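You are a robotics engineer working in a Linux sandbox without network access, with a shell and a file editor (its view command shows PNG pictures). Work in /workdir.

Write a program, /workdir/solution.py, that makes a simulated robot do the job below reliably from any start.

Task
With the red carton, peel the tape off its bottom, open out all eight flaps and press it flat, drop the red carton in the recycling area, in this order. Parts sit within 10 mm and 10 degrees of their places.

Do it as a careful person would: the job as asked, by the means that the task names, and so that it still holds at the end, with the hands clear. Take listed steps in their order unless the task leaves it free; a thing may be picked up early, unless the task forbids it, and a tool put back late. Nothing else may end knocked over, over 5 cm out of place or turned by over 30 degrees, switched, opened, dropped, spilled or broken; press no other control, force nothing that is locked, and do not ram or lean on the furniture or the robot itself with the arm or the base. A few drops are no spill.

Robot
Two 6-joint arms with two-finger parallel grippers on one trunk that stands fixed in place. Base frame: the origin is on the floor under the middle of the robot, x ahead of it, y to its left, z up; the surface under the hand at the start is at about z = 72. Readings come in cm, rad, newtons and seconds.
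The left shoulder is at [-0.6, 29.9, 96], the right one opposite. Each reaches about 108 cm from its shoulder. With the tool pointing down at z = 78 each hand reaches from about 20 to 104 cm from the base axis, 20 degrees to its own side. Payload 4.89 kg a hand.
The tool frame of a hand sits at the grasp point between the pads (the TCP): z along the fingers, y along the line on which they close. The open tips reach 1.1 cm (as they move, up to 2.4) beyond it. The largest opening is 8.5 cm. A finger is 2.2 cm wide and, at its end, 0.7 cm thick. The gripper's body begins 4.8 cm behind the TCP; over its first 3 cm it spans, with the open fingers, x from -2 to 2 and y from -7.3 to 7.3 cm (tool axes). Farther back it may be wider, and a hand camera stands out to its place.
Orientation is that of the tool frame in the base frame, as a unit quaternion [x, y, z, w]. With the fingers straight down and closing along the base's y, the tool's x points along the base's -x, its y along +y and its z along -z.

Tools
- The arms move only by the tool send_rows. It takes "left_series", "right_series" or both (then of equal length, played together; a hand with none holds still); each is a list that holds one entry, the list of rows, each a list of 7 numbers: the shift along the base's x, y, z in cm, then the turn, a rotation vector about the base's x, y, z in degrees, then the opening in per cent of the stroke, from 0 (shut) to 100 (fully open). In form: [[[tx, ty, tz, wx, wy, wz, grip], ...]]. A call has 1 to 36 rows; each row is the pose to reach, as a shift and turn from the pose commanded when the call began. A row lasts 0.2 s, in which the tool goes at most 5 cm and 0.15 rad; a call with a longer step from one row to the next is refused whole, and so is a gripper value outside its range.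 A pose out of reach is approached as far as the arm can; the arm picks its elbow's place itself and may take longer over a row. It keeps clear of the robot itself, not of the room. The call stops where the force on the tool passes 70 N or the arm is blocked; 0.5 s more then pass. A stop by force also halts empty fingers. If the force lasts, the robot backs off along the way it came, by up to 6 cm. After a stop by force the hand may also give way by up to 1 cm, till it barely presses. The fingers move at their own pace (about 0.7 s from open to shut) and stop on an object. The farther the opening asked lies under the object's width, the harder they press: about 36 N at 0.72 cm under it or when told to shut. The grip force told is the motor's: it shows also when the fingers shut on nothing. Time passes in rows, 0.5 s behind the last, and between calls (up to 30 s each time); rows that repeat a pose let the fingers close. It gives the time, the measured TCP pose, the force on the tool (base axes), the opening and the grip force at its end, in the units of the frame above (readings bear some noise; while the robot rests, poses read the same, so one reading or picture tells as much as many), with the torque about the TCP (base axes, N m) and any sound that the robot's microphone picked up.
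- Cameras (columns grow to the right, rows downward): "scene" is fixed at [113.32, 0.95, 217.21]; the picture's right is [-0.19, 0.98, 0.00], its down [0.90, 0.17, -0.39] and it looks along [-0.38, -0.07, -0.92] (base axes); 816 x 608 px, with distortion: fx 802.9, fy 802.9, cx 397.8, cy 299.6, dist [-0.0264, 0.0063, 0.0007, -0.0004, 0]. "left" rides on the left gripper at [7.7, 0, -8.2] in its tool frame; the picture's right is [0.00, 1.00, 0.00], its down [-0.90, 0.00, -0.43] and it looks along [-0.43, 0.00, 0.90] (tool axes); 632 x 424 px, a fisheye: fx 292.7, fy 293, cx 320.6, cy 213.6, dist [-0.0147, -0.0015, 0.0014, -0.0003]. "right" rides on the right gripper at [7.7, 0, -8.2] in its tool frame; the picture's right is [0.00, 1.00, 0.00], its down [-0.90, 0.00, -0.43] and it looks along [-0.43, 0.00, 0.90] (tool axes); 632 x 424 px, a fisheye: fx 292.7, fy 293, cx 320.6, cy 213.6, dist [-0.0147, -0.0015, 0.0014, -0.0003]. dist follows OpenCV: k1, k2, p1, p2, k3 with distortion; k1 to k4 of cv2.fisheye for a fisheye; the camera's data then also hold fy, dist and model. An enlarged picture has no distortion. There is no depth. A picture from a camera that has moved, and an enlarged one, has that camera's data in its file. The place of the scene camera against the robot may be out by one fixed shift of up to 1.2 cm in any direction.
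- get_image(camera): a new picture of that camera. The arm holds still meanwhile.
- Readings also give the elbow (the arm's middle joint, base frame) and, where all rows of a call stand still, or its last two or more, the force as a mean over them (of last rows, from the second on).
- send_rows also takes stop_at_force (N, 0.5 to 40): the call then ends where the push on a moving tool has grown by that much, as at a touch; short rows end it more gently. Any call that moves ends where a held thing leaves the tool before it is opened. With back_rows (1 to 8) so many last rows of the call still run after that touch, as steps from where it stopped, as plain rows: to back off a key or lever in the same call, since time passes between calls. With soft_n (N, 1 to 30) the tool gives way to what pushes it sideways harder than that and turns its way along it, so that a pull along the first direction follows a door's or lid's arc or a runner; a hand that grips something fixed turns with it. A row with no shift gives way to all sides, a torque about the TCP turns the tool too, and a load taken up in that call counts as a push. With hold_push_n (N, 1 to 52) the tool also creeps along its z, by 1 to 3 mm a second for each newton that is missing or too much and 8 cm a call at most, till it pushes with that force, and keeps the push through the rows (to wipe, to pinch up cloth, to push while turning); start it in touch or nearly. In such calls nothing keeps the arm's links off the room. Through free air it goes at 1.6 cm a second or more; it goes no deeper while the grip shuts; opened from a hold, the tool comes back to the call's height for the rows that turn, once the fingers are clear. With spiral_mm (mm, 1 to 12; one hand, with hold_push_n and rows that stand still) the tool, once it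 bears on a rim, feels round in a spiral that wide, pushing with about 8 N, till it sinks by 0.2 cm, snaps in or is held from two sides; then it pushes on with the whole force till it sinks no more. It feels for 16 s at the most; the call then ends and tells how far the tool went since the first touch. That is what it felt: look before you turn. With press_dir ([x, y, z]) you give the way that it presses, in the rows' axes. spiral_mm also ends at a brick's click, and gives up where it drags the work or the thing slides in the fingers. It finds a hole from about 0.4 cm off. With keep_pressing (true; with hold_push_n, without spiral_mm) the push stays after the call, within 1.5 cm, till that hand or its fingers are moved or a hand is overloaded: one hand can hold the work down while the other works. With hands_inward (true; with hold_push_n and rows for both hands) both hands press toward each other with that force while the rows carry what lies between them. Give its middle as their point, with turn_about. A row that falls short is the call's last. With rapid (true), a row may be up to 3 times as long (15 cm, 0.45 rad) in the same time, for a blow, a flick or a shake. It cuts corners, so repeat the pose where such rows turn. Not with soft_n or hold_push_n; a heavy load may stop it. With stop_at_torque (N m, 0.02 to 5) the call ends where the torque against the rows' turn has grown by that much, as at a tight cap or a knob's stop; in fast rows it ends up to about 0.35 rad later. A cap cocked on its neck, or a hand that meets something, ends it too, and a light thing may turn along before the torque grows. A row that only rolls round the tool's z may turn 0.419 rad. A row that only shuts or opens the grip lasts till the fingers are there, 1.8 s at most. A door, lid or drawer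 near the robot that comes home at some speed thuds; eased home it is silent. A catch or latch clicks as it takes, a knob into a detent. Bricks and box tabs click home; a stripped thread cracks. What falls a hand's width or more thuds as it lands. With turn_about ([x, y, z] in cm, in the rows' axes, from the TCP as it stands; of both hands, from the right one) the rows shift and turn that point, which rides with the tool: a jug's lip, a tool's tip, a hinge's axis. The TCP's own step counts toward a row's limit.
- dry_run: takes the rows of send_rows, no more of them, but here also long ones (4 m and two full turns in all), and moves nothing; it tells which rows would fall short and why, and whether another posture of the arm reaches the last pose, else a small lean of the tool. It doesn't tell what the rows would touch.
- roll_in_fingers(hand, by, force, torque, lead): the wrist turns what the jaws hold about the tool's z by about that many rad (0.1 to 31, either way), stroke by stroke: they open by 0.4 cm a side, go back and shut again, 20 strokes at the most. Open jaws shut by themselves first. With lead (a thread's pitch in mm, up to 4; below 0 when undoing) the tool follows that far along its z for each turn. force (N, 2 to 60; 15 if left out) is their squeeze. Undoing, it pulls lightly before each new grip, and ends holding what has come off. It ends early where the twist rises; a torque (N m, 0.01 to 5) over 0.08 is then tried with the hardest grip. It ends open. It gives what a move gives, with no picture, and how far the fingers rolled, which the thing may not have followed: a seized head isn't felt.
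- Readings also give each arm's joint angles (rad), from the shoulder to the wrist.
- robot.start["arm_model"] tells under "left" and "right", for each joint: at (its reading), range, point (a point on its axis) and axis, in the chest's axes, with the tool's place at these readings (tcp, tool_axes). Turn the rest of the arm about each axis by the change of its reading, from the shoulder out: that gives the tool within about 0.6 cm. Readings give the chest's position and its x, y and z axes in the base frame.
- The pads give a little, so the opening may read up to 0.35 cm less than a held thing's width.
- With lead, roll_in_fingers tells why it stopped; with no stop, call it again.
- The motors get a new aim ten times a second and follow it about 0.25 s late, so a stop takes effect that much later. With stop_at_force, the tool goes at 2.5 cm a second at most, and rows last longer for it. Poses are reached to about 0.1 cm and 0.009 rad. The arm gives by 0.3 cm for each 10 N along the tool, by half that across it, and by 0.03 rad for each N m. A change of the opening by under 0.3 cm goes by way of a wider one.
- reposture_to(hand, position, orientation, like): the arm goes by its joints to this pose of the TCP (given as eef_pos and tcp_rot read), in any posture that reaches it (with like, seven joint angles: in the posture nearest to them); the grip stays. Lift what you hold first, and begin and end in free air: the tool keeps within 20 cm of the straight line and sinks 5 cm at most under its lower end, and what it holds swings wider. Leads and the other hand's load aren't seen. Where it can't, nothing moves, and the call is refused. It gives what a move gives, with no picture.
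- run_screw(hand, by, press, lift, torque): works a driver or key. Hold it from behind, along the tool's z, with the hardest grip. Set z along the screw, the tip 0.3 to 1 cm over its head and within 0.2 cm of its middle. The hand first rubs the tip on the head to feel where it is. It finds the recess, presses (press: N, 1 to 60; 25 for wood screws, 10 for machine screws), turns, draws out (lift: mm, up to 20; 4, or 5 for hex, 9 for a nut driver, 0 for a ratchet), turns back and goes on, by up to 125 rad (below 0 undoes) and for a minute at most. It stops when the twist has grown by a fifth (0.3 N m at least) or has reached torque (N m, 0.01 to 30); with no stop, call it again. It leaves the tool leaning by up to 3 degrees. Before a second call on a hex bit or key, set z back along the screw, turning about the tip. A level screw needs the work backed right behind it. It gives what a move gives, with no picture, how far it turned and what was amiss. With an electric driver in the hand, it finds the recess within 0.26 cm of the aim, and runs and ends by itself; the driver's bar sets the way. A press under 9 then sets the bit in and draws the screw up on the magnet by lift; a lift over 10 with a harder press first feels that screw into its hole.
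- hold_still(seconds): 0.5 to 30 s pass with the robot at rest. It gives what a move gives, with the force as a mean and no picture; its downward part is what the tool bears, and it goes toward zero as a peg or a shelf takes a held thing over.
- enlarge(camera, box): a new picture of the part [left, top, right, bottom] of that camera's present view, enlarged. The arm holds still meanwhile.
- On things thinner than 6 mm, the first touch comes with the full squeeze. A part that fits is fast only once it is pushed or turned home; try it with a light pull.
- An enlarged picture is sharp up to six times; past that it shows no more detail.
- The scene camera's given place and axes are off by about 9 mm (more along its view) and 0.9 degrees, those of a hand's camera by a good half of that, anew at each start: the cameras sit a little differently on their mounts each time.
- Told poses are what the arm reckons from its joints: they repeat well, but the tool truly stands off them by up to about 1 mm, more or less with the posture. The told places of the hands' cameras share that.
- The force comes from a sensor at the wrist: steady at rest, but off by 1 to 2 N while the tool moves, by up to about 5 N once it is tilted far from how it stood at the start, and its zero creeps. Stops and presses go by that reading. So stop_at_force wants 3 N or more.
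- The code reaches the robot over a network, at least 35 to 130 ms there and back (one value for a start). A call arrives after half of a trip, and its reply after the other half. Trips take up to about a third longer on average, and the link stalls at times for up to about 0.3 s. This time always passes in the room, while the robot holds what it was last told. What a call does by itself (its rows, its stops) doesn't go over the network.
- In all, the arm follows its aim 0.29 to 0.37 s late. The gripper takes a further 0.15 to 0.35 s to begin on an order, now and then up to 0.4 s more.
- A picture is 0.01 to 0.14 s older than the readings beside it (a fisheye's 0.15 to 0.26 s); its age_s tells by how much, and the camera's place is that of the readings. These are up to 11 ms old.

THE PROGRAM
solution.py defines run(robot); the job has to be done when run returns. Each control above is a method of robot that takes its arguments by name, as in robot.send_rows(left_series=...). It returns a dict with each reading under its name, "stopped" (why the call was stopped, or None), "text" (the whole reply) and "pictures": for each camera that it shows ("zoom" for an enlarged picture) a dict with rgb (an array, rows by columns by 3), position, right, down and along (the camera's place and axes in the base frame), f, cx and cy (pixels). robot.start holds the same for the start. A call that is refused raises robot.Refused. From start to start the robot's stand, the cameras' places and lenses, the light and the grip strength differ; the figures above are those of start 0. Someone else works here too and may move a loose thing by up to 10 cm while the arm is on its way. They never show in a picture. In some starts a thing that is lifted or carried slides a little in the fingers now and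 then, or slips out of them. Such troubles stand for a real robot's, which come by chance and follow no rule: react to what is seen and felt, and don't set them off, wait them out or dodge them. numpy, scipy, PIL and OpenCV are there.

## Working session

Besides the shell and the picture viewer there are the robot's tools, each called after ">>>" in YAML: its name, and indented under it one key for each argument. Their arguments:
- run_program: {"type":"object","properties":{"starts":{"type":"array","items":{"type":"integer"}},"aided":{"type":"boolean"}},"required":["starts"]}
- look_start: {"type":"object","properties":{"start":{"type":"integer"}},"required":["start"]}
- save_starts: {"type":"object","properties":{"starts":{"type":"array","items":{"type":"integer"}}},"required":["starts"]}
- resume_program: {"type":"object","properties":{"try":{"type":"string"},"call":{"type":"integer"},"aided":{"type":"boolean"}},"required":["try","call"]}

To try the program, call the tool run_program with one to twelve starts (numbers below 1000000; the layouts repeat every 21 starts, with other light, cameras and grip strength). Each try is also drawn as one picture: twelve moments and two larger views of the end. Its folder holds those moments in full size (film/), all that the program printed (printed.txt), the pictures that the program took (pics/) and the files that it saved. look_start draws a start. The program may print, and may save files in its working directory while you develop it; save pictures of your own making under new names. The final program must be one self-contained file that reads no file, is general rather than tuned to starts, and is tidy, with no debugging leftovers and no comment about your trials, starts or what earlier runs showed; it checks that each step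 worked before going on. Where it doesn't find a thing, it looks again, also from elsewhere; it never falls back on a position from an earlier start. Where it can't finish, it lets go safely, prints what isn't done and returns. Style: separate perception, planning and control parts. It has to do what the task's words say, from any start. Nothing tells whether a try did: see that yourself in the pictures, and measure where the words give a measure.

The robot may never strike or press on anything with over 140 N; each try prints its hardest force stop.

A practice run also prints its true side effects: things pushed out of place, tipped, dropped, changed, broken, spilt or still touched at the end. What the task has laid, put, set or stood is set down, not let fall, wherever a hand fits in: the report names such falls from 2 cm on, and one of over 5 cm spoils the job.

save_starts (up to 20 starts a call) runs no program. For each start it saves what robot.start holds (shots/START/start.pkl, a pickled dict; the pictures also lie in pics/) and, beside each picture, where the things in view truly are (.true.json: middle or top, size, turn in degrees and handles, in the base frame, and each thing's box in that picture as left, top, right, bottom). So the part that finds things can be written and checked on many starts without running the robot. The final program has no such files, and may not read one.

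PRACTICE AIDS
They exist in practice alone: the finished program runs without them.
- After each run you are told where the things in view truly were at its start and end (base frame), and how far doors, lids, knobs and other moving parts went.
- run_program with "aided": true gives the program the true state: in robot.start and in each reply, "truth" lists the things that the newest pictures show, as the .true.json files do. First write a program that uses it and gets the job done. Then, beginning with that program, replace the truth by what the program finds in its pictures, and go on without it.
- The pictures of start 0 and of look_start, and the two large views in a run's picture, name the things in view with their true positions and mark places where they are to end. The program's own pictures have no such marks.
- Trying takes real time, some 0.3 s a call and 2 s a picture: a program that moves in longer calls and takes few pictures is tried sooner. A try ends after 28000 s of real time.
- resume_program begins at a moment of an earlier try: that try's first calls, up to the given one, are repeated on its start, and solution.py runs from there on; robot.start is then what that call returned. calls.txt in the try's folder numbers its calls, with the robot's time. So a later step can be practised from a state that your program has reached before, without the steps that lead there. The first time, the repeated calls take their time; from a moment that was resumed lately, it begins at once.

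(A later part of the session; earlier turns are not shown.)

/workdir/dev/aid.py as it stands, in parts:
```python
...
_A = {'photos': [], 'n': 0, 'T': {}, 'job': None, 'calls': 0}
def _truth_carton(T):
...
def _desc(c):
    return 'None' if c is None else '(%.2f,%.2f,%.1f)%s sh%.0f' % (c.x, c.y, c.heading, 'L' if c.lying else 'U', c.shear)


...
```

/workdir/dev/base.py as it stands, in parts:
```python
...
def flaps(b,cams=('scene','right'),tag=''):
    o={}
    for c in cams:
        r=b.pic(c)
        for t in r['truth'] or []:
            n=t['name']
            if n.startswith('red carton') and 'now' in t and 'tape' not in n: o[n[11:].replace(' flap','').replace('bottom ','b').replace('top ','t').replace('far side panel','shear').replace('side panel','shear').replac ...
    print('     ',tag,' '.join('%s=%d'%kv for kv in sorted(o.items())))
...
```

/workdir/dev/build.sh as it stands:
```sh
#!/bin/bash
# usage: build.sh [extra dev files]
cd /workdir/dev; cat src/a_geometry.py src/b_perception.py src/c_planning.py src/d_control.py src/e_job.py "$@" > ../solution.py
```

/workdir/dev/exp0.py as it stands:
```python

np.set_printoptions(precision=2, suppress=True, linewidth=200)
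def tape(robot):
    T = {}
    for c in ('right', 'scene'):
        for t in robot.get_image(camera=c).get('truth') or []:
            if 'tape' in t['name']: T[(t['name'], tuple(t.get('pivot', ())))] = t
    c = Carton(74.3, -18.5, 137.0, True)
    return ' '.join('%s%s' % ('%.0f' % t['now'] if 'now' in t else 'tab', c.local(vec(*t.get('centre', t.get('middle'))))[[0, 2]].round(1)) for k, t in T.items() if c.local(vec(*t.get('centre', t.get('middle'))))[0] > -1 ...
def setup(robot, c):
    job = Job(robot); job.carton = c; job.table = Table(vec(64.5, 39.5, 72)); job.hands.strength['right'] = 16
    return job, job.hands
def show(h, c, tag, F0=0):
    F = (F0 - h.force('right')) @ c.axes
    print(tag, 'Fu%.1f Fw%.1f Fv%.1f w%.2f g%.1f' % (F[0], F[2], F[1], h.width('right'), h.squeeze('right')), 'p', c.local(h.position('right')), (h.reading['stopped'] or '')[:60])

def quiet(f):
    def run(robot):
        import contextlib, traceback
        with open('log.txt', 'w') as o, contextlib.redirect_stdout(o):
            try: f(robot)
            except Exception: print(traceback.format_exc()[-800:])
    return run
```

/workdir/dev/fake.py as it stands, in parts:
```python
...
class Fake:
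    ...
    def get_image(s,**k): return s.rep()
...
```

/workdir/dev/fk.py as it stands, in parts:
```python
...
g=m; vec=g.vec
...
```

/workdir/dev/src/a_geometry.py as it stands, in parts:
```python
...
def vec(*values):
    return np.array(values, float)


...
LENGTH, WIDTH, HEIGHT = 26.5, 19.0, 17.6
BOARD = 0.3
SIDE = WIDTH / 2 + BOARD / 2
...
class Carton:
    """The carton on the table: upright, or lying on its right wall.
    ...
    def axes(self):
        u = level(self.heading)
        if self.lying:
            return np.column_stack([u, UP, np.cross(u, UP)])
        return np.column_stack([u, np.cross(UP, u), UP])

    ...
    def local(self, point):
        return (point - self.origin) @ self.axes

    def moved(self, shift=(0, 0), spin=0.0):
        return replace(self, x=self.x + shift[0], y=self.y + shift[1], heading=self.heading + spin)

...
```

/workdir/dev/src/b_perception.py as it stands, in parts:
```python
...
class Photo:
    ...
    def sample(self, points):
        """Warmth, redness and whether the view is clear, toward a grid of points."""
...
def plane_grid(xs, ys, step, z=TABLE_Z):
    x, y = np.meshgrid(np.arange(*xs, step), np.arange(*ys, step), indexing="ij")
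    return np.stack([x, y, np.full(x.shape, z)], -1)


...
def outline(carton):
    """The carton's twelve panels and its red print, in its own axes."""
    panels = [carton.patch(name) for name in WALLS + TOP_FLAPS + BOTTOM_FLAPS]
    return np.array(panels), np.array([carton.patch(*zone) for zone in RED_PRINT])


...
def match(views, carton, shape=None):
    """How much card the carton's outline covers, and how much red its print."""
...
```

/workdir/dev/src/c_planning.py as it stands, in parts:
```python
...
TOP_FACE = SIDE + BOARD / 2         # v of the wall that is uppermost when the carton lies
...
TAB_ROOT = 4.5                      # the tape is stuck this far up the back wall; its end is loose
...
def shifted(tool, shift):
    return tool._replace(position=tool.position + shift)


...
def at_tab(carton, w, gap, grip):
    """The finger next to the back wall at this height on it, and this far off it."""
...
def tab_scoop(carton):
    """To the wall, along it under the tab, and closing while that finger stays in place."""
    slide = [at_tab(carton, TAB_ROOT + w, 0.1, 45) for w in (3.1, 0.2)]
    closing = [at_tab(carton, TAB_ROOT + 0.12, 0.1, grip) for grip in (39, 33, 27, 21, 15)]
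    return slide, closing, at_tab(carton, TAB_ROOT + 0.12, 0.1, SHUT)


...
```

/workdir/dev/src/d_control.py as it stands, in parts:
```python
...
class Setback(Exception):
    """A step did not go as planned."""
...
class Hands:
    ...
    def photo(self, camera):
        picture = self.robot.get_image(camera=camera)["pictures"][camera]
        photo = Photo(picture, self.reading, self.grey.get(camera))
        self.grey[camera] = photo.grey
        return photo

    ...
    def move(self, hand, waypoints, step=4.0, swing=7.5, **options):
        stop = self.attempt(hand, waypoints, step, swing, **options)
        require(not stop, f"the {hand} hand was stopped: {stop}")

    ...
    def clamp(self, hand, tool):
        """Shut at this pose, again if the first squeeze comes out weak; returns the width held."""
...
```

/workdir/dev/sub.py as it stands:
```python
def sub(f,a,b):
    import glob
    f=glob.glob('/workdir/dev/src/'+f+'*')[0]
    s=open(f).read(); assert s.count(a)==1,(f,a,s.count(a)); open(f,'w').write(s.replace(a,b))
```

>>> resume_program:
  try: "042_start20"
  call: 48
  aided: true

```text
start 20: the program ran to its end; ended at 94 s after 8 calls; force stops 0; side effects: red box left is still touched; picture: runs/043_start20/film.png
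truly, at the start (base frame, cm): red carton middle [64.0, -21.0, 80.8], turned -87.0 degrees; recycling area top [93.5, 12.0, 72.0], turned -90.0 degrees; red carton top front flap middle [60.2, -21.2, 91.9], turned to -53.3 degrees (shut 90.0, open 0.0); red carton top right flap middle [77.5, -26.3, 92.4], turned to 51.2 degrees (shut 90.0, open 0.0); red carton top left flap middle [76.9, -12.9, 93.7], turned to 27.4 degrees (shut 90.0, open 0.0); red carton side panel middle [77.7, -30.0, 80.8], turned to -0.0 degrees (shut 0.0, open 88.0); green-marked carton top front flap middle [93.2, -44.0, 95.6], turned to -1.0 degrees (shut 90.0, open 0.0); red carton top back flap middle [92.7, -19.7, 93.3], turned to -28.7 degrees (shut 90.0, open 0.0); red carton tape length middle [65.7, -20.9, 72.0], turned to -0.1 degrees (shut 0.0, open 165.0); red carton bottom front flap middle [68.8, -20.8, 72.5], turned to 89.9 degrees (shut 90.0, open 0.0); red carton far side panel middle [76.8, -10.8, 80.8], turned to 0.0 degrees (shut 0.0, open 88.0)
truly, at the end (base frame, cm): red carton middle [81.5, -27.4, 81.8], turned 157.0 degrees; recycling area top [93.5, 12.0, 72.0], turned -90.0 degrees; red carton tape middle [58.1, -12.9, 81.8], turned 94.0 degrees; red carton tape length middle [57.6, -14.0, 81.8], turned to 162.3 degrees (shut 0.0, open 165.0); red carton end panel middle [62.1, -9.4, 81.8], turned to 0.0 degrees (shut 0.0, open 88.0); red carton tape length middle [57.4, -16.9, 81.8], turned to -89.6 degrees (shut 0.0, open 165.0); red carton far side panel middle [71.9, -18.4, 91.4], turned to -0.0 degrees (shut 0.0, open 88.0); red carton tape length middle [60.2, -19.6, 81.8], turned to -0.6 degrees (shut 0.0, open 165.0); red carton tape length middle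 [63.0, -22.2, 81.8], turned to 0.6 degrees (shut 0.0, open 165.0); red carton bottom left flap middle [66.0, -24.7, 86.7], turned to 89.9 degrees (shut 90.0, open 0.0); red carton top left flap middle [80.9, -8.8, 93.0], turned to -18.6 degrees (shut 90.0, open 0.0); red carton top back flap middle [69.0, 1.4, 81.8], turned to -29.3 degrees (shut 90.0, open 0.0); red carton tape length middle [65.8, -24.8, 81.8], turned to -0.6 degrees (shut 0.0, open 165.0); red carton bottom right flap middle [66.0, -24.7, 76.9], turned to 89.9 degrees (shut 90.0, open 0.0); red carton tape length middle [68.6, -27.4, 81.8], turned to 0.6 degrees (shut 0.0, open 165.0); red carton side panel middle [71.9, -18.4, 72.1], turned to -0.0 degrees (shut 0.0, open 88.0)
truly, parts that move: red carton top front flap turns from 90 (shut) to 0 (open) degrees: -53.3 at the start, -54.9 to -53.3 on the way, -54.4 at the end; red carton top right flap turns from 90 (shut) to 0 (open) degrees: 51.2 at the start, 49.7 to 51.7 on the way, 49.7 at the end; red carton top left flap turns from 90 (shut) to 0 (open) degrees: 27.4 at the start, -90.5 to 27.4 on the way, -18.6 at the end; red carton side panel turns from 0 (shut) to 88 (open) degrees: -0 at the start, -0 to -0 on the way, -0 at the end; green-marked carton top front flap turns from 90 (shut) to 0 (open) degrees: -1 at the start, -1 to -1 on the way, -1 at the end; red carton top back flap turns from 90 (shut) to 0 (open) degrees: -28.7 at the start, -29.7 to -28.7 on the way, -29.3 at the end; red carton tape length turns from 0 (shut) to 165 (open) degrees: -0.1 at the start, -0.1 to -0.1 on the way, -0.1 at the end; red carton bottom front flap turns from 90 (shut) to 0 (open) degrees: 89.9 at the start, 89.7 to 90 on the way, 89.9 at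 the end
```

```bash
cd /workdir/dev; cat /workdir/runs/043_start20/log.txt; ls /workdir/runs/043_start20/pics; cat mont.py
```

```text
closing Fu-0.4 Fw1.2 Fv0.3 w1.28 g0.0 p [29.15  0.3   4.98] 
tab[27.17  0.    3.41] 162[26.79  0.    2.26] -90[24.96  0.    0.  ]
clamp Fu0.6 Fw0.1 Fv-0.2 w0.00 g20.5 p [28.91  0.27  5.53] 
tab[27.17  0.    3.41] 162[26.79  0.    2.26] -90[24.96  0.    0.  ]
063_right.json
063_right.png
064_scene.json
064_scene.png
065_zoom.json
065_zoom.png
067_right.json
067_right.png
068_scene.json
068_scene.png
069_zoom.json
069_zoom.png
import sys,glob
from PIL import Image, ImageDraw
def mont(files,out='/workdir/v/m.jpg',cols=2,scale=1.0):
    ims=[Image.open(f).convert('RGB') for f in files]
    ims=[i.resize((int(i.width*scale),int(i.height*scale)),Image.LANCZOS) for i in ims]
    w=max(i.width for i in ims); h=max(i.height for i in ims)
    rows=(len(ims)+cols-1)//cols
    M=Image.new('RGB',(w*cols,h*rows))
    for k,(i,f) in enumerate(zip(ims,files)):
        M.paste(i,(w*(k%cols),h*(k//cols))); ImageDraw.Draw(M).text((w*(k%cols)+3,h*(k//cols)+3),f.split('/')[-1],fill=(255,255,0))
    M.save(out,quality=88)
if __name__=='__main__':
    mont(sys.argv[3:],cols=int(sys.argv[1]),scale=float(sys.argv[2]))
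```

```bash
cd /workdir/dev; cat > exp.py <<'EOF'
def tp2(robot, c):
    T = {}
    for cam in ('right', 'scene'):
        for t in robot.get_image(camera=cam).get('truth') or []:
            if 'tape' in t['name']: T[(t['name'], tuple(t.get('pivot', ())))] = t
    return ' '.join('%s%s' % ('%.0f' % t['now'] if 'now' in t else 'tab', c.local(vec(*t.get('centre', t.get('middle')))).round(2)) for k, t in T.items() if c.local(vec(*t.get('centre', t.get('middle'))))[0] > 24)
@quiet
def run(robot):
    c = Carton(72.11,-18.38,136.8, True); job, h = setup(robot, c); F0 = vec(-1.2, -0.5, -0.2)
    ct = Carton(71.96,-18.45,137.0, True)
    slide, closing, pinch = tab_scoop(c)
    h.aim['right'] = slide[0]
    show(h, ct, 'start', F0); print(tp2(robot, ct))
    robot.enlarge(camera='right', box=[220, 170, 420, 310])
    for w in (2.4, 1.7, 1.0, 0.6, 0.2):
        h.move('right', [at_tab(c, TAB_ROOT + w, 0.1, 45)], 0.4); show(h, ct, 'w%.1f' % w, F0); print(tp2(robot, ct))
        robot.enlarge(camera='right', box=[220, 170, 420, 310])
    h.move("right", closing, 0.4); show(h, ct, 'closing', F0); print(tp2(robot, ct))
    h.clamp("right", pinch); show(h, ct, 'clamp', F0); print(tp2(robot, ct))
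EOF
./build.sh exp0.py exp.py
```

```text
(no output)
```

>>> resume_program:
  try: "042_start20"
  call: 48
  aided: true

```text
start 20: the program ran to its end; ended at 99 s after 29 calls; force stops 0; side effects: red box left is still touched; red box tape is still touched; picture: runs/044_start20/film.png
truly, at the start (base frame, cm): red carton middle [64.0, -21.0, 80.8], turned -87.0 degrees; recycling area top [93.5, 12.0, 72.0], turned -90.0 degrees; red carton top front flap middle [60.2, -21.2, 91.9], turned to -53.3 degrees (shut 90.0, open 0.0); red carton top right flap middle [77.5, -26.3, 92.4], turned to 51.2 degrees (shut 90.0, open 0.0); red carton top left flap middle [76.9, -12.9, 93.7], turned to 27.4 degrees (shut 90.0, open 0.0); red carton side panel middle [77.7, -30.0, 80.8], turned to -0.0 degrees (shut 0.0, open 88.0); green-marked carton top front flap middle [93.2, -44.0, 95.6], turned to -1.0 degrees (shut 90.0, open 0.0); red carton top back flap middle [92.7, -19.7, 93.3], turned to -28.7 degrees (shut 90.0, open 0.0); red carton tape length middle [65.7, -20.9, 72.0], turned to -0.1 degrees (shut 0.0, open 165.0); red carton bottom front flap middle [68.8, -20.8, 72.5], turned to 89.9 degrees (shut 90.0, open 0.0); red carton far side panel middle [76.8, -10.8, 80.8], turned to 0.0 degrees (shut 0.0, open 88.0)
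truly, at the end (base frame, cm): red carton middle [81.9, -27.6, 81.8], turned 155.0 degrees; red carton tape middle [58.9, -11.6, 81.8], turned 5.0 degrees; red carton end panel middle [62.4, -9.6, 81.8], turned to 0.0 degrees (shut 0.0, open 88.0); red carton tape length middle [57.9, -14.3, 81.8], turned to 71.4 degrees (shut 0.0, open 165.0); red carton far side panel middle [72.2, -18.6, 91.4], turned to -0.0 degrees (shut 0.0, open 88.0); red carton tape length middle [57.8, -17.2, 81.8], turned to -90.8 degrees (shut 0.0, open 165.0); red carton tape length middle [60.6, -19.8, 81.8], turned to -0.1 degrees (shut 0.0, open 165.0); red carton bottom left flap middle [66.3, -24.9, 86.7], turned to 89.9 degrees (shut 90.0, open 0.0); red carton tape length middle [63.4, -22.4, 81.8], turned to 0.1 degrees (shut 0.0, open 165.0); red carton top left flap middle [81.2, -8.9, 92.9], turned to -17.9 degrees (shut 90.0, open 0.0); red carton top back flap middle [69.3, 1.2, 81.8], turned to -29.3 degrees (shut 90.0, open 0.0); red carton tape length middle [66.2, -25.0, 81.8], turned to -0.1 degrees (shut 0.0, open 165.0); red carton bottom right flap middle [66.3, -24.9, 76.9], turned to 89.9 degrees (shut 90.0, open 0.0); red carton tape length middle [69.0, -27.6, 81.8], turned to 0.1 degrees (shut 0.0, open 165.0); red carton side panel middle [72.2, -18.6, 72.1], turned to -0.0 degrees (shut 0.0, open 88.0); red carton tape length middle [71.8, -30.3, 81.8], turned to -0.1 degrees (shut 0.0, open 165.0)
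truly, parts that move: red carton top front flap turns from 90 (shut) to 0 (open) degrees: -53.3 at the start, -53.3 to -53.3 on the way, -53.3 at the end; red carton top right flap turns from 90 (shut) to 0 (open) degrees: 51.2 at the start, 51.2 to 51.2 on the way, 51.2 at the end; red carton top left flap turns from 90 (shut) to 0 (open) degrees: 27.4 at the start, -18.9 to 27.4 on the way, -17.9 at the end; red carton side panel turns from 0 (shut) to 88 (open) degrees: -0 at the start, -0 to -0 on the way, -0 at the end; green-marked carton top front flap turns from 90 (shut) to 0 (open) degrees: -1 at the start, -1 to -1 on the way, -1 at the end; red carton top back flap turns from 90 (shut) to 0 (open) degrees: -28.7 at the start, -29.3 to -28.7 on the way, -29.3 at the end; red carton tape length turns from 0 (shut) to 165 (open) degrees: -0.1 at the start, -0.1 to -0.1 on the way, -0.1 at the end; red carton bottom front flap turns from 90 (shut) to 0 (open) degrees: 89.9 at the start, 89.9 to 89.9 on the way, 89.9 at the end
```

```bash
cd /workdir/dev; cat /workdir/runs/044_start20/log.txt; python3 mont.py 3 0.66 /workdir/runs/044_start20/pics/*zoom.png
```

```text
start Fu-0.2 Fw-0.4 Fv-0.1 w3.80 g0.0 p [29.54  0.28  6.74] 
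tab[27.31  0.    5.6 ] 24[26.79  0.    2.26] -90[24.96  0.    0.  ]
w2.4 Fu0.7 Fw0.0 Fv0.3 w3.80 g0.0 p [29.56  0.36  6.07] 
tab[27.31  0.    5.6 ] 24[26.79  0.    2.26] -90[24.96  0.    0.  ]
w1.7 Fu0.5 Fw-0.1 Fv-0.2 w3.80 g0.1 p [29.6   0.26  5.3 ] 
tab[27.45  0.    5.61] 29[26.79  0.    2.26] -90[24.96  0.    0.  ]
w1.0 Fu0.4 Fw-0.5 Fv0.0 w3.80 g0.1 p [29.59  0.3   4.67] 
tab[27.67  0.    5.4 ] 47[26.79  0.    2.26] -90[24.96  0.    0.  ] 47[26.79  0.    2.26]
w0.6 Fu0.3 Fw-0.4 Fv-0.6 w3.80 g0.0 p [29.55  0.29  4.29] 
tab[27.81  0.    5.27] 56[26.79  0.    2.26] -90[24.96  0.    0.  ]
w0.2 Fu-0.2 Fw-0.2 Fv0.5 w3.80 g0.1 p [29.61  0.32  3.81] 
tab[27.89  0.    5.06] 67[26.79  0.    2.26] -90[24.96  0.    0.  ]
closing Fu-13.5 Fw12.6 Fv-1.8 w1.59 g8.6 p [29.64  0.26  4.59] 
tab[27.51  0.    3.91] 133[26.71  0.    2.47] -91[24.81  0.    0.14]
clamp Fu-15.3 Fw-7.3 Fv0.3 w0.03 g16.9 p [29.45  0.27  5.76] 
tab[27.47  0.    4.9 ] 71[26.36  0.    2.25] -91[24.46  0.    0.06]
```

View /workdir/v/m.jpg

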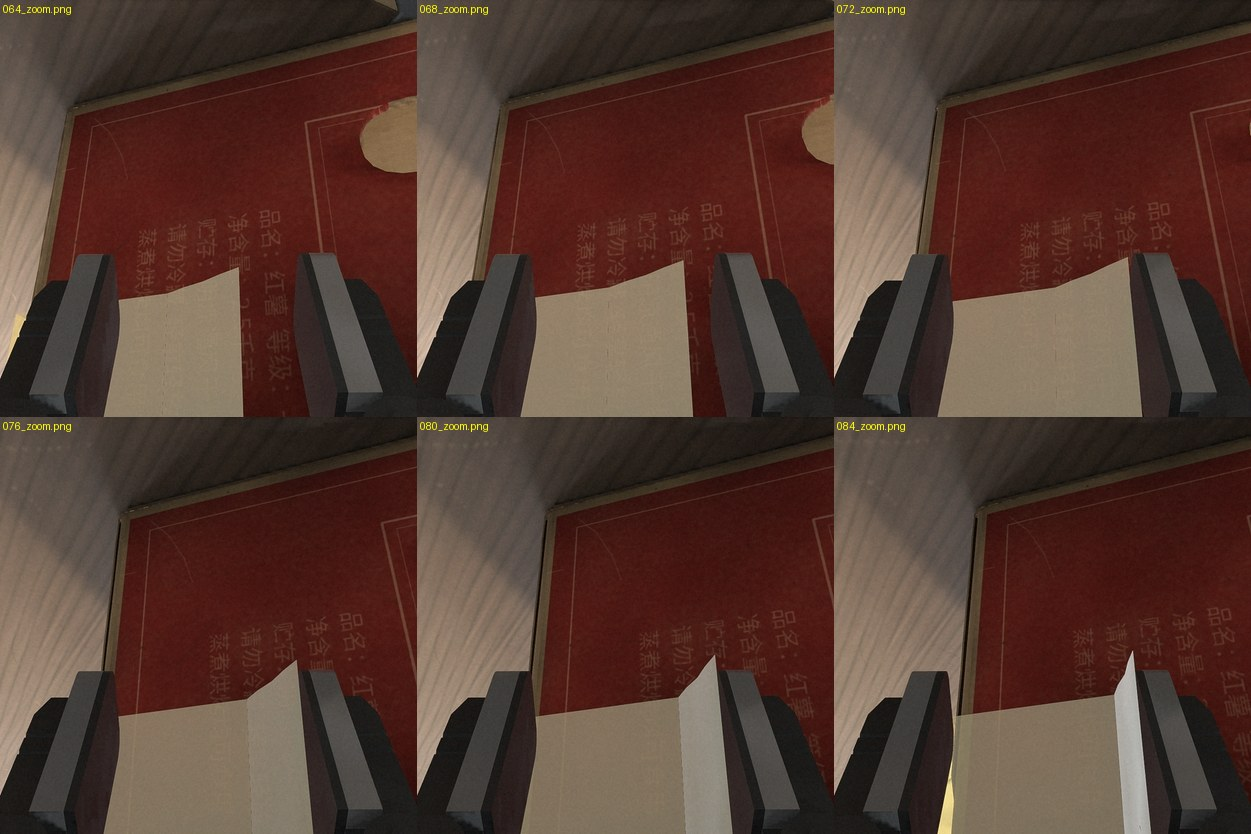

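```bash
cd /workdir/dev; cat > ed.py <<'EOF'
from sub import sub
sub('b', '''def fit_place(views, carton, steps):
    """Shift and turn the carton, in ever finer steps, till it matches best."""
    shape = outline(carton)
    best = match(views, carton, shape)
    for step in steps:
        for _ in range(12):
            start = best
            for move in np.vstack([np.diag([1, 1, 3]), -np.diag([1, 1, 3])]) * step:
                trial = carton.moved(move[:2], move[2])
                score = match(views, trial, shape)
                if score > best:
                    carton, best = trial, score
            if best == start:
                break
    return carton
''', '''def climb(score, carton, steps):
    """Shift and turn the carton, in ever finer steps, till it scores best."""
    best = score(carton)
    for step in steps:
        for _ in range(12):
            start = best
            for move in np.vstack([np.diag([1, 1, 3]), -np.diag([1, 1, 3])]) * step:
                trial = carton.moved(move[:2], move[2])
                value = score(trial)
                if value > best:
                    carton, best = trial, value
            if best == start:
                break
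    return carton


def fit_place(views, carton, steps):
    shape = outline(carton)
    return climb(lambda trial: match(views, trial, shape), carton, steps)
''')
sub('b', '''def flap_openness(''', '''class WallPrint:
    """The print on the lying carton's upper wall, noted while the carton's place is known exactly."""

    def __init__(self, photo, carton):
        grid = plane_grid((5, LENGTH - 0.5), (1, HEIGHT - 1), 0.15, TOP_FACE)[..., [0, 2, 1]]
        self.points = grid
        self.redness, self.seen = self.read(photo, carton)

    def read(self, photo, carton):
        _, redness, seen = photo.sample(self.points @ carton.axes.T + carton.origin)
        return redness, seen

    def likeness(self, photo, carton):
        redness, seen = self.read(photo, carton)
        both = seen & self.seen
        return np.corrcoef(redness[both], self.redness[both])[0, 1] if both.mean() > 0.2 else 0.0

    def follow(self, photo, guess):
        """The carton where its print now shows; None if it isn't recognised."""
        def score(trial):
            return self.likeness(photo, trial)

        carton = climb(score, guess, (0.8, 0.4, 0.2, 0.1, 0.04))
        return carton if score(carton) > 0.8 else None


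def flap_openness(''')
sub('c', '''    slide = [at_tab(carton, TAB_ROOT + w, 0.1, 45) for w in (3.1, 0.2)]
    closing = [at_tab(carton, TAB_ROOT + 0.12, 0.1, grip) for grip in (39, 33, 27, 21, 15)]
''', '''    slide = [at_tab(carton, TAB_ROOT + w, 0.1, 45) for w in (3.1, 0.6)]
    closing = [at_tab(carton, TAB_ROOT + 0.55, 0.1, grip) for grip in np.repeat(np.arange(41, 8, -4), 2)]
''')
sub('c', '''"""To the wall, along it under the tab, and closing while that finger stays in place."""''', '''"""To the wall, along it under the tab, and closing slowly while that finger stays in place."""''')
EOF
python3 ed.py; grep -n "TOP_FACE\b" src/*.py | head -4; cat P.py | head -40; ls /workdir/runs/042_start20/pics | grep left.png
```

```text
src/b_perception.py:250:        grid = plane_grid((5, LENGTH - 0.5), (1, HEIGHT - 1), 0.15, TOP_FACE)[..., [0, 2, 1]]
src/c_planning.py:17:TOP_FACE = SIDE + BOARD / 2         # v of the wall that is uppermost when the carton lies
src/c_planning.py:136:    diagonal = np.hypot(SIDE + TOP_FACE, HEIGHT - BOARD)
src/c_planning.py:158:    return with_point(vec(0, 0, SHUT_TIP), carton.at(20, TOP_FACE, 10), aimed(carton.heading + 90), SHUT)
import pickle,json,glob,time,sys
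exec(open('/workdir/dev/src/a_geometry.py').read()); exec(open('/workdir/dev/src/b_perception.py').read())
np.set_printoptions(precision=2,suppress=True,linewidth=200)
def start(i):
    s=pickle.load(open(f'/workdir/shots/{i}/start.pkl','rb')); T={}
    for c in ['scene','left','right']:
        for t in json.load(open(f'/workdir/shots/{i}/pics/000_{c}.true.json'))['things']: T[t['name']]=t
    off=vec(*T['recycling area']['top'])[:2]-(88.5,12)
    return s,off,Carton(72.23+off[0],-20.35+off[1],2.8).bent({'top right':51,'top left':27,'top front':-53,'top back':-29})
def overlay(photo,C,size=360):
    target=C.middle+UP*(0 if C.shear else 10); v=View(photo,target,size)
    a,b=np.meshgrid(*[(np.arange(size)-size/2)/v.focal]*2); rays=np.stack([a,b,np.ones_like(a)],-1)@v.axes.T
    im=np.clip(cv2.remap(photo.image,project(photo.picture,v.position+rays),None,cv2.INTER_LINEAR)*1.3,0,255).astype(np.uint8)
    im2=np.stack([127+100*v.card+0*v.red,127+100*v.card-200*v.red,127+100*v.card-200*v.red],-1).clip(0,255).astype(np.uint8)
    m,r=v.masks(*placed(C,outline(C)))
    for I in(im,im2):
        cv2.drawContours(I,cv2.findContours(m,cv2.RETR_LIST,cv2.CHAIN_APPROX_NONE)[0],-1,(0,255,0)); cv2.drawContours(I,cv2.findContours(r,cv2.RETR_LIST,cv2.CHAIN_APPROX_NONE)[0],-1,(0,200,255))
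    return np.vstack([im,im2])
def save(ims,cols=5):
    ims=ims+[ims[0]*0]*(-len(ims)%cols); cv2.imwrite('/workdir/v/m.jpg',np.vstack([np.hstack(ims[i:i+cols]) for i in range(0,len(ims),cols)])[...,::-1])
def load(f):
    d=pickle.load(open(f,'rb'))
    d['ph']=[Photo({**p,'rgb':cv2.imdecode(p['rgb'],1)},r,r.get('grey')) for c,p,r in d['photos']]; d['cams']=[c for c,_,_ in d['photos']]
    for k in('prior','est','true'):
        d[k]=Carton(**d[k]) if d.get(k) else None
    d['shapes']=[Carton(**x) for x in d.get('shapes',[])]
    return d
def raw(ph,g=1.6): return np.clip(ph.picture['rgb']*g,0,255).astype(np.uint8)
000_left.png
002_left.png
005_left.png
008_left.png
012_left.png
015_left.png
030_left.png
034_left.png
```

```bash
cd /workdir/dev; cat > ed.py <<'EOF'
from sub import sub
sub('c', '''BACK_FACE = LENGTH + BOARD / 2      # u of the back wall's outer face
TOP_FACE = SIDE + BOARD / 2         # v of the wall that is uppermost when the carton lies
''', '')
sub('a', '''SIDE = WIDTH / 2 + BOARD / 2
''', '''SIDE = WIDTH / 2 + BOARD / 2
BACK_FACE = LENGTH + BOARD / 2      # u of the back wall's outer face
TOP_FACE = SIDE + BOARD / 2         # v of the wall that is uppermost when the carton lies
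''')
sub('b', '''        grid = plane_grid((5, LENGTH - 0.5), (1, HEIGHT - 1), 0.15, TOP_FACE)[..., [0, 2, 1]]
        self.points = grid
''', '''        self.points = plane_grid((5, LENGTH - 0.5), (1, HEIGHT - 1), 0.15, TOP_FACE)[..., [0, 2, 1]]
''')
sub('b', '''        """The carton where its print now shows; None if it isn't recognised."""
''', '''        """The carton where its print now shows, or the guess if it isn't recognised."""
''')
sub('b', '''score(carton) > 0.8 else None''', '''score(carton) > 0.7 else guess''')
sub('e', '''self.table = self.carton = self.unloaded = None''', '''self.table = self.carton = self.wall_print = self.unloaded = None''')
sub('e', '''            hands.move("right", [shifted(hands.aim["right"], 3 * normal)])
''', '''            hands.move("right", [shifted(hands.aim["right"], 3 * normal)])
        self.wall_print = WallPrint(hands.photo("left"), self.carton)

    def follow(self):
        """The carton can turn under the hand that pins it, whose camera then shows by how much."""
        self.carton = self.wall_print.follow(self.hands.photo("left"), self.carton)
''')
sub('e', '''            raise Setback("the tape's loose end was missed")
''', '''            raise Setback("the tape's loose end was missed")
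        self.follow()
''')
sub('e', '''        """Look through the carton at one of its bottom flaps."""
''', '''        """Look through the carton at one of its bottom flaps."""
        self.follow()
''')
sub('e', '''            else:
                angle, radius = max(angle - 40, 0), TAB_ROOT + 0.1
''', '''            else:
                self.follow()
                angle, radius = max(angle - 40, 0), TAB_ROOT + 0.1
''')
EOF
python3 ed.py
cat >> aid.py <<'EOF'


_fw0 = WallPrint.follow
def _fw(s, photo, guess):
    t0 = _time.process_time(); _A['T'] = {} if not _A['aided'] else _A['T']
    c = _fw0(s, photo, guess); t = _truth_carton(_A['T'])[0]
    print('## follow %.2fs like %.3f' % (_time.process_time() - t0, s.likeness(photo, c)), _desc(guess), '->', _desc(c), 'true', _desc(t))
    return c
WallPrint.follow = _fw
EOF
./build.sh aid.py; python3 fk.py 0 1 2 2>&1 | tail -8
```

```text
                    ~~~~~^^^
  File "<string>", line 1313, in run
  File "<string>", line 1293, in persist
  File "<string>", line 1162, in peel_tape
  File "<string>", line 1091, in square_up
  File "<string>", line 412, in __init__
  File "<string>", line 415, in read
AttributeError: 'NoneType' object has no attribute 'sample'
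```

```bash
cd /workdir/dev; cat fk.py
```

```text
import fake,sys,numpy as np
from fake import Fake
ns={'__name__':'sol'}; import types; m=types.ModuleType('sol'); sys.modules['sol']=m; ns=m.__dict__
SRC=(''.join(open('/workdir/dev/src/'+f).read() for f in('a_geometry.py','b_perception.py','c_planning.py','d_control.py','e_job.py'))); exec(SRC,ns)
g=m; vec=g.vec
def go(st,d=(0,0,0),verbose=False,e=(0,0,0),retry=False):
    exec(SRC,ns)
    f=Fake(st,verbose); off=f.off; f.start['stopped']=None
    J,H=g.Job,g.Hands
    def see(s,cams,shapes,flaps):
        if s.carton is None: return g.Carton(72.23+off[0]+d[0],-20.35+off[1]+d[1],2.8+d[2]).bent({'top left':27})
        return s.carton.bent({k:0 for k in g.BOTTOM_FLAPS if flaps==g.BOTTOM_FLAPS})
    J.see=see; H.photo=lambda s,c:None; g.find_table=lambda p:g.Table(vec(59.5,39.5,72)+off); g.red_spot=lambda p,h:vec(72+d[0],-20+d[1],80)+off
    H.clamp=lambda s,h,t:(s.move(h,[t._replace(grip=0)]),0.5)[1]; H.width=lambda s,h:8.54 if not hasattr(s,'aim') or len(s.aim)<2 else 0.3
    def feel(s,h,goal,force,step):
        if force==4: goal=goal._replace(position=(goal.position+s.aim[h].position)/2)
        s.attempt(h,[goal],step); return force==4
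    H.feel=feel
    S={'pin':False,'seen':{}}
    J.pinned=lambda s:S['pin']
    hd=J.hold_down; J.hold_down=lambda s:(setattr(s,'carton',s.carton.moved(e[:2],e[2])),hd(s),S.update(pin=True))
    def fo(p,c,n):
        S['seen'][n]=S['seen'].get(n,0)+1; return S['seen'][n]>(2 if retry else 1)
    g.flap_openness=fo
    tk=J.take_across; J.take_across=lambda s,a,b:(setattr(H,'width',lambda s,h:0.7),tk(s,a,b))[1]
    o=f.send_rows
    def sr(**k):
        import traceback,io,contextlib
        b=io.StringIO()
        with contextlib.redirect_stdout(b): r=o(**k)
        if b.getvalue(): print('/'.join('%s:%d'%(x.name,x.lineno) for x in traceback.extract_stack() if x.filename=='<string>' and x.name not in('send','attempt','move','run'))[-34:].ljust(34),b.getvalue().strip())
        return r
    f.send_rows=sr; g.run(f); print('time',round(f.t),'calls',f.n)
if __name__=='__main__':
    for st in sys.argv[1:]: print('START',st); go(int(st))
```

```bash
cd /workdir/dev; python3 - <<'EOF'
s=open('fk.py').read()
s=s.replace("    g.flap_openness=fo\n","    g.flap_openness=fo\n    g.WallPrint=lambda p,c:types.SimpleNamespace(follow=lambda p,c:c)\n")
open('fk.py','w').write(s)
EOF
python3 fk.py 0 1 2 2>&1 | tail -12
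```

```text
The red carton lies flat in the recycling area.
time 321 calls 148
START 1
     call 130 reposture [   7.    4.   97.  -42.  -62. -122.] err0.000
     call 140 reposture [ 12.  -4. 100.  96.  90.  12.] err0.000
The red carton lies flat in the recycling area.
time 322 calls 148
START 2
     call 130 reposture [  17.   23.   73.  -44.  -69. -113.] err0.000
     call 140 reposture [24.  4. 92. 96. 90. 24.] err0.000
The red carton lies flat in the recycling area.
time 321 calls 148
```

>>> run_program:
  starts: [20,15,21,22]
  aided: true

```text
start 20: the program ran to its end; ended at 367 s after 214 calls; force stops 0; side effects: none; picture: runs/045_start20/film.png
truly, at the start (base frame, cm): red carton middle [64.0, -21.0, 80.8], turned -87.0 degrees; recycling area top [93.5, 12.0, 72.0], turned -90.0 degrees; red carton top front flap middle [60.2, -21.2, 91.9], turned to -53.3 degrees (shut 90.0, open 0.0); red carton top right flap middle [77.5, -26.3, 92.4], turned to 51.2 degrees (shut 90.0, open 0.0); red carton top left flap middle [76.9, -12.9, 93.7], turned to 27.4 degrees (shut 90.0, open 0.0); red carton side panel middle [77.7, -30.0, 80.8], turned to -0.0 degrees (shut 0.0, open 88.0); green-marked carton top front flap middle [93.2, -44.0, 95.6], turned to -1.0 degrees (shut 90.0, open 0.0); red carton top back flap middle [92.7, -19.7, 93.3], turned to -28.7 degrees (shut 90.0, open 0.0); red carton tape length middle [65.7, -20.9, 72.0], turned to -0.1 degrees (shut 0.0, open 165.0); red carton bottom front flap middle [68.8, -20.8, 72.5], turned to 89.9 degrees (shut 90.0, open 0.0); red carton far side panel middle [76.8, -10.8, 80.8], turned to 0.0 degrees (shut 0.0, open 88.0)
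truly, at the end (base frame, cm): red carton middle [105.5, 11.0, 72.7], turned -1.0 degrees; recycling area top [93.5, 12.0, 72.0], turned -90.0 degrees; green-marked carton top front flap middle [93.2, -44.0, 95.6], turned to -1.0 degrees (shut 90.0, open 0.0)
truly, parts that move: red carton top front flap turns from 90 (shut) to 0 (open) degrees: -53.3 at the start, -55.1 to 0.3 on the way, -0.9 at the end; red carton top right flap turns from 90 (shut) to 0 (open) degrees: 51.2 at the start, -0.1 to 51.8 on the way, 0.8 at the end; red carton top left flap turns from 90 (shut) to 0 (open) degrees: 27.4 at the start, -90.4 to 27.4 on the way, 0.1 at the end; red carton side panel turns from 0 (shut) to 88 (open) degrees: -0 at the start, -0.8 to 88.5 on the way, 88.5 at the end; green-marked carton top front flap turns from 90 (shut) to 0 (open) degrees: -1 at the start, -1 to -1 on the way, -1 at the end; red carton top back flap turns from 90 (shut) to 0 (open) degrees: -28.7 at the start, -29.9 to -0 on the way, -0 at the end; red carton tape length turns from 0 (shut) to 165 (open) degrees: -0.1 at the start, -51.2 to 8.1 on the way, 8.1 at the end; red carton bottom front flap turns from 90 (shut) to 0 (open) degrees: 89.9 at the start, -5.6 to 94.5 on the way, -0.2 at the end
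The red carton lies flat in the recycling area.

start 15: the program ran to its end; ended at 380 s after 214 calls; force stops 0; side effects: none; picture: runs/045_start15/film.png
truly, at the start (base frame, cm): red carton middle [64.0, -21.0, 80.8], turned -87.0 degrees; recycling area top [93.5, 12.0, 72.0], turned -90.0 degrees; red carton top front flap middle [60.2, -21.2, 91.9], turned to -53.3 degrees (shut 90.0, open 0.0); red carton top right flap middle [77.5, -26.3, 92.4], turned to 51.2 degrees (shut 90.0, open 0.0); red carton top left flap middle [76.9, -12.9, 93.7], turned to 27.4 degrees (shut 90.0, open 0.0); red carton side panel middle [77.7, -30.0, 80.8], turned to -0.0 degrees (shut 0.0, open 88.0); red carton far side panel middle [76.8, -10.8, 80.8], turned to 0.0 degrees (shut 0.0, open 88.0); red carton bottom front flap middle [68.8, -20.8, 72.5], turned to 89.9 degrees (shut 90.0, open 0.0); red carton top back flap middle [92.7, -19.7, 93.3], turned to -28.7 degrees (shut 90.0, open 0.0); green-marked carton top front flap middle [93.2, -44.0, 95.6], turned to -1.0 degrees (shut 90.0, open 0.0)
truly, at the end (base frame, cm): red carton middle [106.2, 11.9, 72.7], turned 0.0 degrees; recycling area top [93.5, 12.0, 72.0], turned -90.0 degrees; green-marked carton top front flap middle [93.2, -44.0, 95.6], turned to -1.0 degrees (shut 90.0, open 0.0)
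truly, parts that move: red carton top front flap turns from 90 (shut) to 0 (open) degrees: -53.3 at the start, -56.3 to 0.3 on the way, -0.8 at the end; red carton top right flap turns from 90 (shut) to 0 (open) degrees: 51.2 at the start, -0.1 to 52.6 on the way, 0.6 at the end; red carton top left flap turns from 90 (shut) to 0 (open) degrees: 27.4 at the start, -89.8 to 27.4 on the way, 0.1 at the end; red carton side panel turns from 0 (shut) to 88 (open) degrees: -0 at the start, -0.9 to 88.5 on the way, 88.5 at the end; red carton far side panel turns from 0 (shut) to 88 (open) degrees: 0 at the start, -0.9 to 88.5 on the way, 88.5 at the end; red carton bottom front flap turns from 90 (shut) to 0 (open) degrees: 89.9 at the start, -5.4 to 92.2 on the way, -0.1 at the end; red carton top back flap turns from 90 (shut) to 0 (open) degrees: -28.7 at the start, -30.3 to -0 on the way, -0 at the end; green-marked carton top front flap turns from 90 (shut) to 0 (open) degrees: -1 at the start, -1 to -1 on the way, -1 at the end
The red carton lies flat in the recycling area.

start 21: the program ran to its end; ended at 381 s after 214 calls; force stops 0; side effects: none; picture: runs/045_start21/film.png
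truly, at the start (base frame, cm): red carton middle [59.0, -21.0, 80.8], turned -87.0 degrees; recycling area top [88.5, 12.0, 72.0], turned -90.0 degrees; red carton top front flap middle [55.2, -21.2, 91.9], turned to -53.3 degrees (shut 90.0, open 0.0); red carton top right flap middle [72.5, -26.3, 92.4], turned to 51.2 degrees (shut 90.0, open 0.0); red carton top left flap middle [71.9, -12.9, 93.7], turned to 27.4 degrees (shut 90.0, open 0.0); red carton side panel middle [72.7, -30.0, 80.8], turned to -0.0 degrees (shut 0.0, open 88.0)
truly, at the end (base frame, cm): red carton middle [101.8, 12.1, 72.7], turned 0.0 degrees; recycling area top [88.5, 12.0, 72.0], turned -90.0 degrees; green-marked carton top front flap middle [88.2, -44.0, 95.6], turned to -1.0 degrees (shut 90.0, open 0.0)
truly, parts that move: red carton top front flap turns from 90 (shut) to 0 (open) degrees: -53.3 at the start, -54.8 to 0.3 on the way, -1.5 at the end; red carton top right flap turns from 90 (shut) to 0 (open) degrees: 51.2 at the start, -0.1 to 51.7 on the way, 1.3 at the end; red carton top left flap turns from 90 (shut) to 0 (open) degrees: 27.4 at the start, -90.6 to 27.4 on the way, 0.1 at the end; red carton side panel turns from 0 (shut) to 88 (open) degrees: -0 at the start, -0.9 to 88.5 on the way, 88.5 at the end; green-marked carton top front flap turns from 90 (shut) to 0 (open) degrees: -1 at the start, -1 to -1 on the way, -1 at the end; red carton far side panel turns from 0 (shut) to 88 (open) degrees: 0 at the start, -1 to 88.5 on the way, 88.5 at the end; red carton top back flap turns from 90 (shut) to 0 (open) degrees: -28.7 at the start, -29.8 to -0 on the way, -0 at the end; green-marked carton top left flap turns from 90 (shut) to 0 (open) degrees: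 3 at the start, 3 to 3 on the way, 3 at the end
The red carton lies flat in the recycling area.

start 22: the program ran to its end; ended at 384 s after 214 calls; force stops 0; side effects: none; picture: runs/045_start22/film.png
truly, at the start (base frame, cm): red carton middle [54.0, -11.0, 80.8], turned -87.0 degrees; recycling area top [83.5, 22.0, 72.0], turned -90.0 degrees; red carton top right flap middle [67.5, -16.3, 92.4], turned to 51.2 degrees (shut 90.0, open 0.0); red carton top front flap middle [50.2, -11.2, 91.9], turned to -53.3 degrees (shut 90.0, open 0.0); green-marked carton top front flap middle [83.2, -33.9, 95.6], turned to -1.0 degrees (shut 90.0, open 0.0); red carton top left flap middle [66.9, -2.9, 93.7], turned to 27.4 degrees (shut 90.0, open 0.0); red carton side panel middle [67.7, -20.0, 80.8], turned to -0.0 degrees (shut 0.0, open 88.0); red carton top back flap middle [82.8, -9.7, 93.3], turned to -28.7 degrees (shut 90.0, open 0.0); green-marked carton middle [83.3, -34.0, 82.2], turned -94.0 degrees; green-marked carton top left flap middle [96.3, -27.1, 96.0], turned to 3.0 degrees (shut 90.0, open 0.0); red carton end panel middle [80.5, -9.7, 80.7], turned to 0.0 degrees (shut 0.0, open 88.0); red carton far side panel middle [66.8, -0.7, 80.8], turned to 0.0 degrees (shut 0.0, open 88.0); foil-lined carton top front flap middle [83.4, -50.5, 90.6], turned to -35.0 degrees (shut 90.0, open 0.0); red carton bottom right flap middle [67.5, -15.3, 72.2], turned to 90.2 degrees (shut 90.0, open 0.0); red carton bottom front flap middle [58.8, -10.8, 72.5], turned to 89.9 degrees (shut 90.0, open 0.0); red carton tape length middle [67.2, -10.4, 72.0], turned to 0.4 degrees (shut 0.0, open 165.0)
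truly, at the end (base frame, cm): red carton middle [97.2, 21.7, 72.7], turned 0.0 degrees; recycling area top [83.5, 22.0, 72.0], turned -90.0 degrees; green-marked carton top front flap middle [83.2, -33.9, 95.6], turned to -1.0 degrees (shut 90.0, open 0.0)
truly, parts that move: red carton top right flap turns from 90 (shut) to 0 (open) degrees: 51.2 at the start, -0.1 to 51.8 on the way, 1.5 at the end; red carton top front flap turns from 90 (shut) to 0 (open) degrees: -53.3 at the start, -55.1 to 0.3 on the way, -1.6 at the end; green-marked carton top front flap turns from 90 (shut) to 0 (open) degrees: -1 at the start, -1 to -1 on the way, -1 at the end; red carton top left flap turns from 90 (shut) to 0 (open) degrees: 27.4 at the start, -90.6 to 27.4 on the way, 0.1 at the end; red carton side panel turns from 0 (shut) to 88 (open) degrees: -0 at the start, -0.5 to 88.5 on the way, 88.5 at the end; red carton top back flap turns from 90 (shut) to 0 (open) degrees: -28.7 at the start, -29.7 to -0 on the way, -0 at the end; green-marked carton top left flap turns from 90 (shut) to 0 (open) degrees: 3 at the start, 3 to 3 on the way, 3 at the end; red carton end panel turns from 0 (shut) to 88 (open) degrees: 0 at the start, -88.5 to 0.5 on the way, -88.5 at the end
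The red carton lies flat in the recycling area.
```

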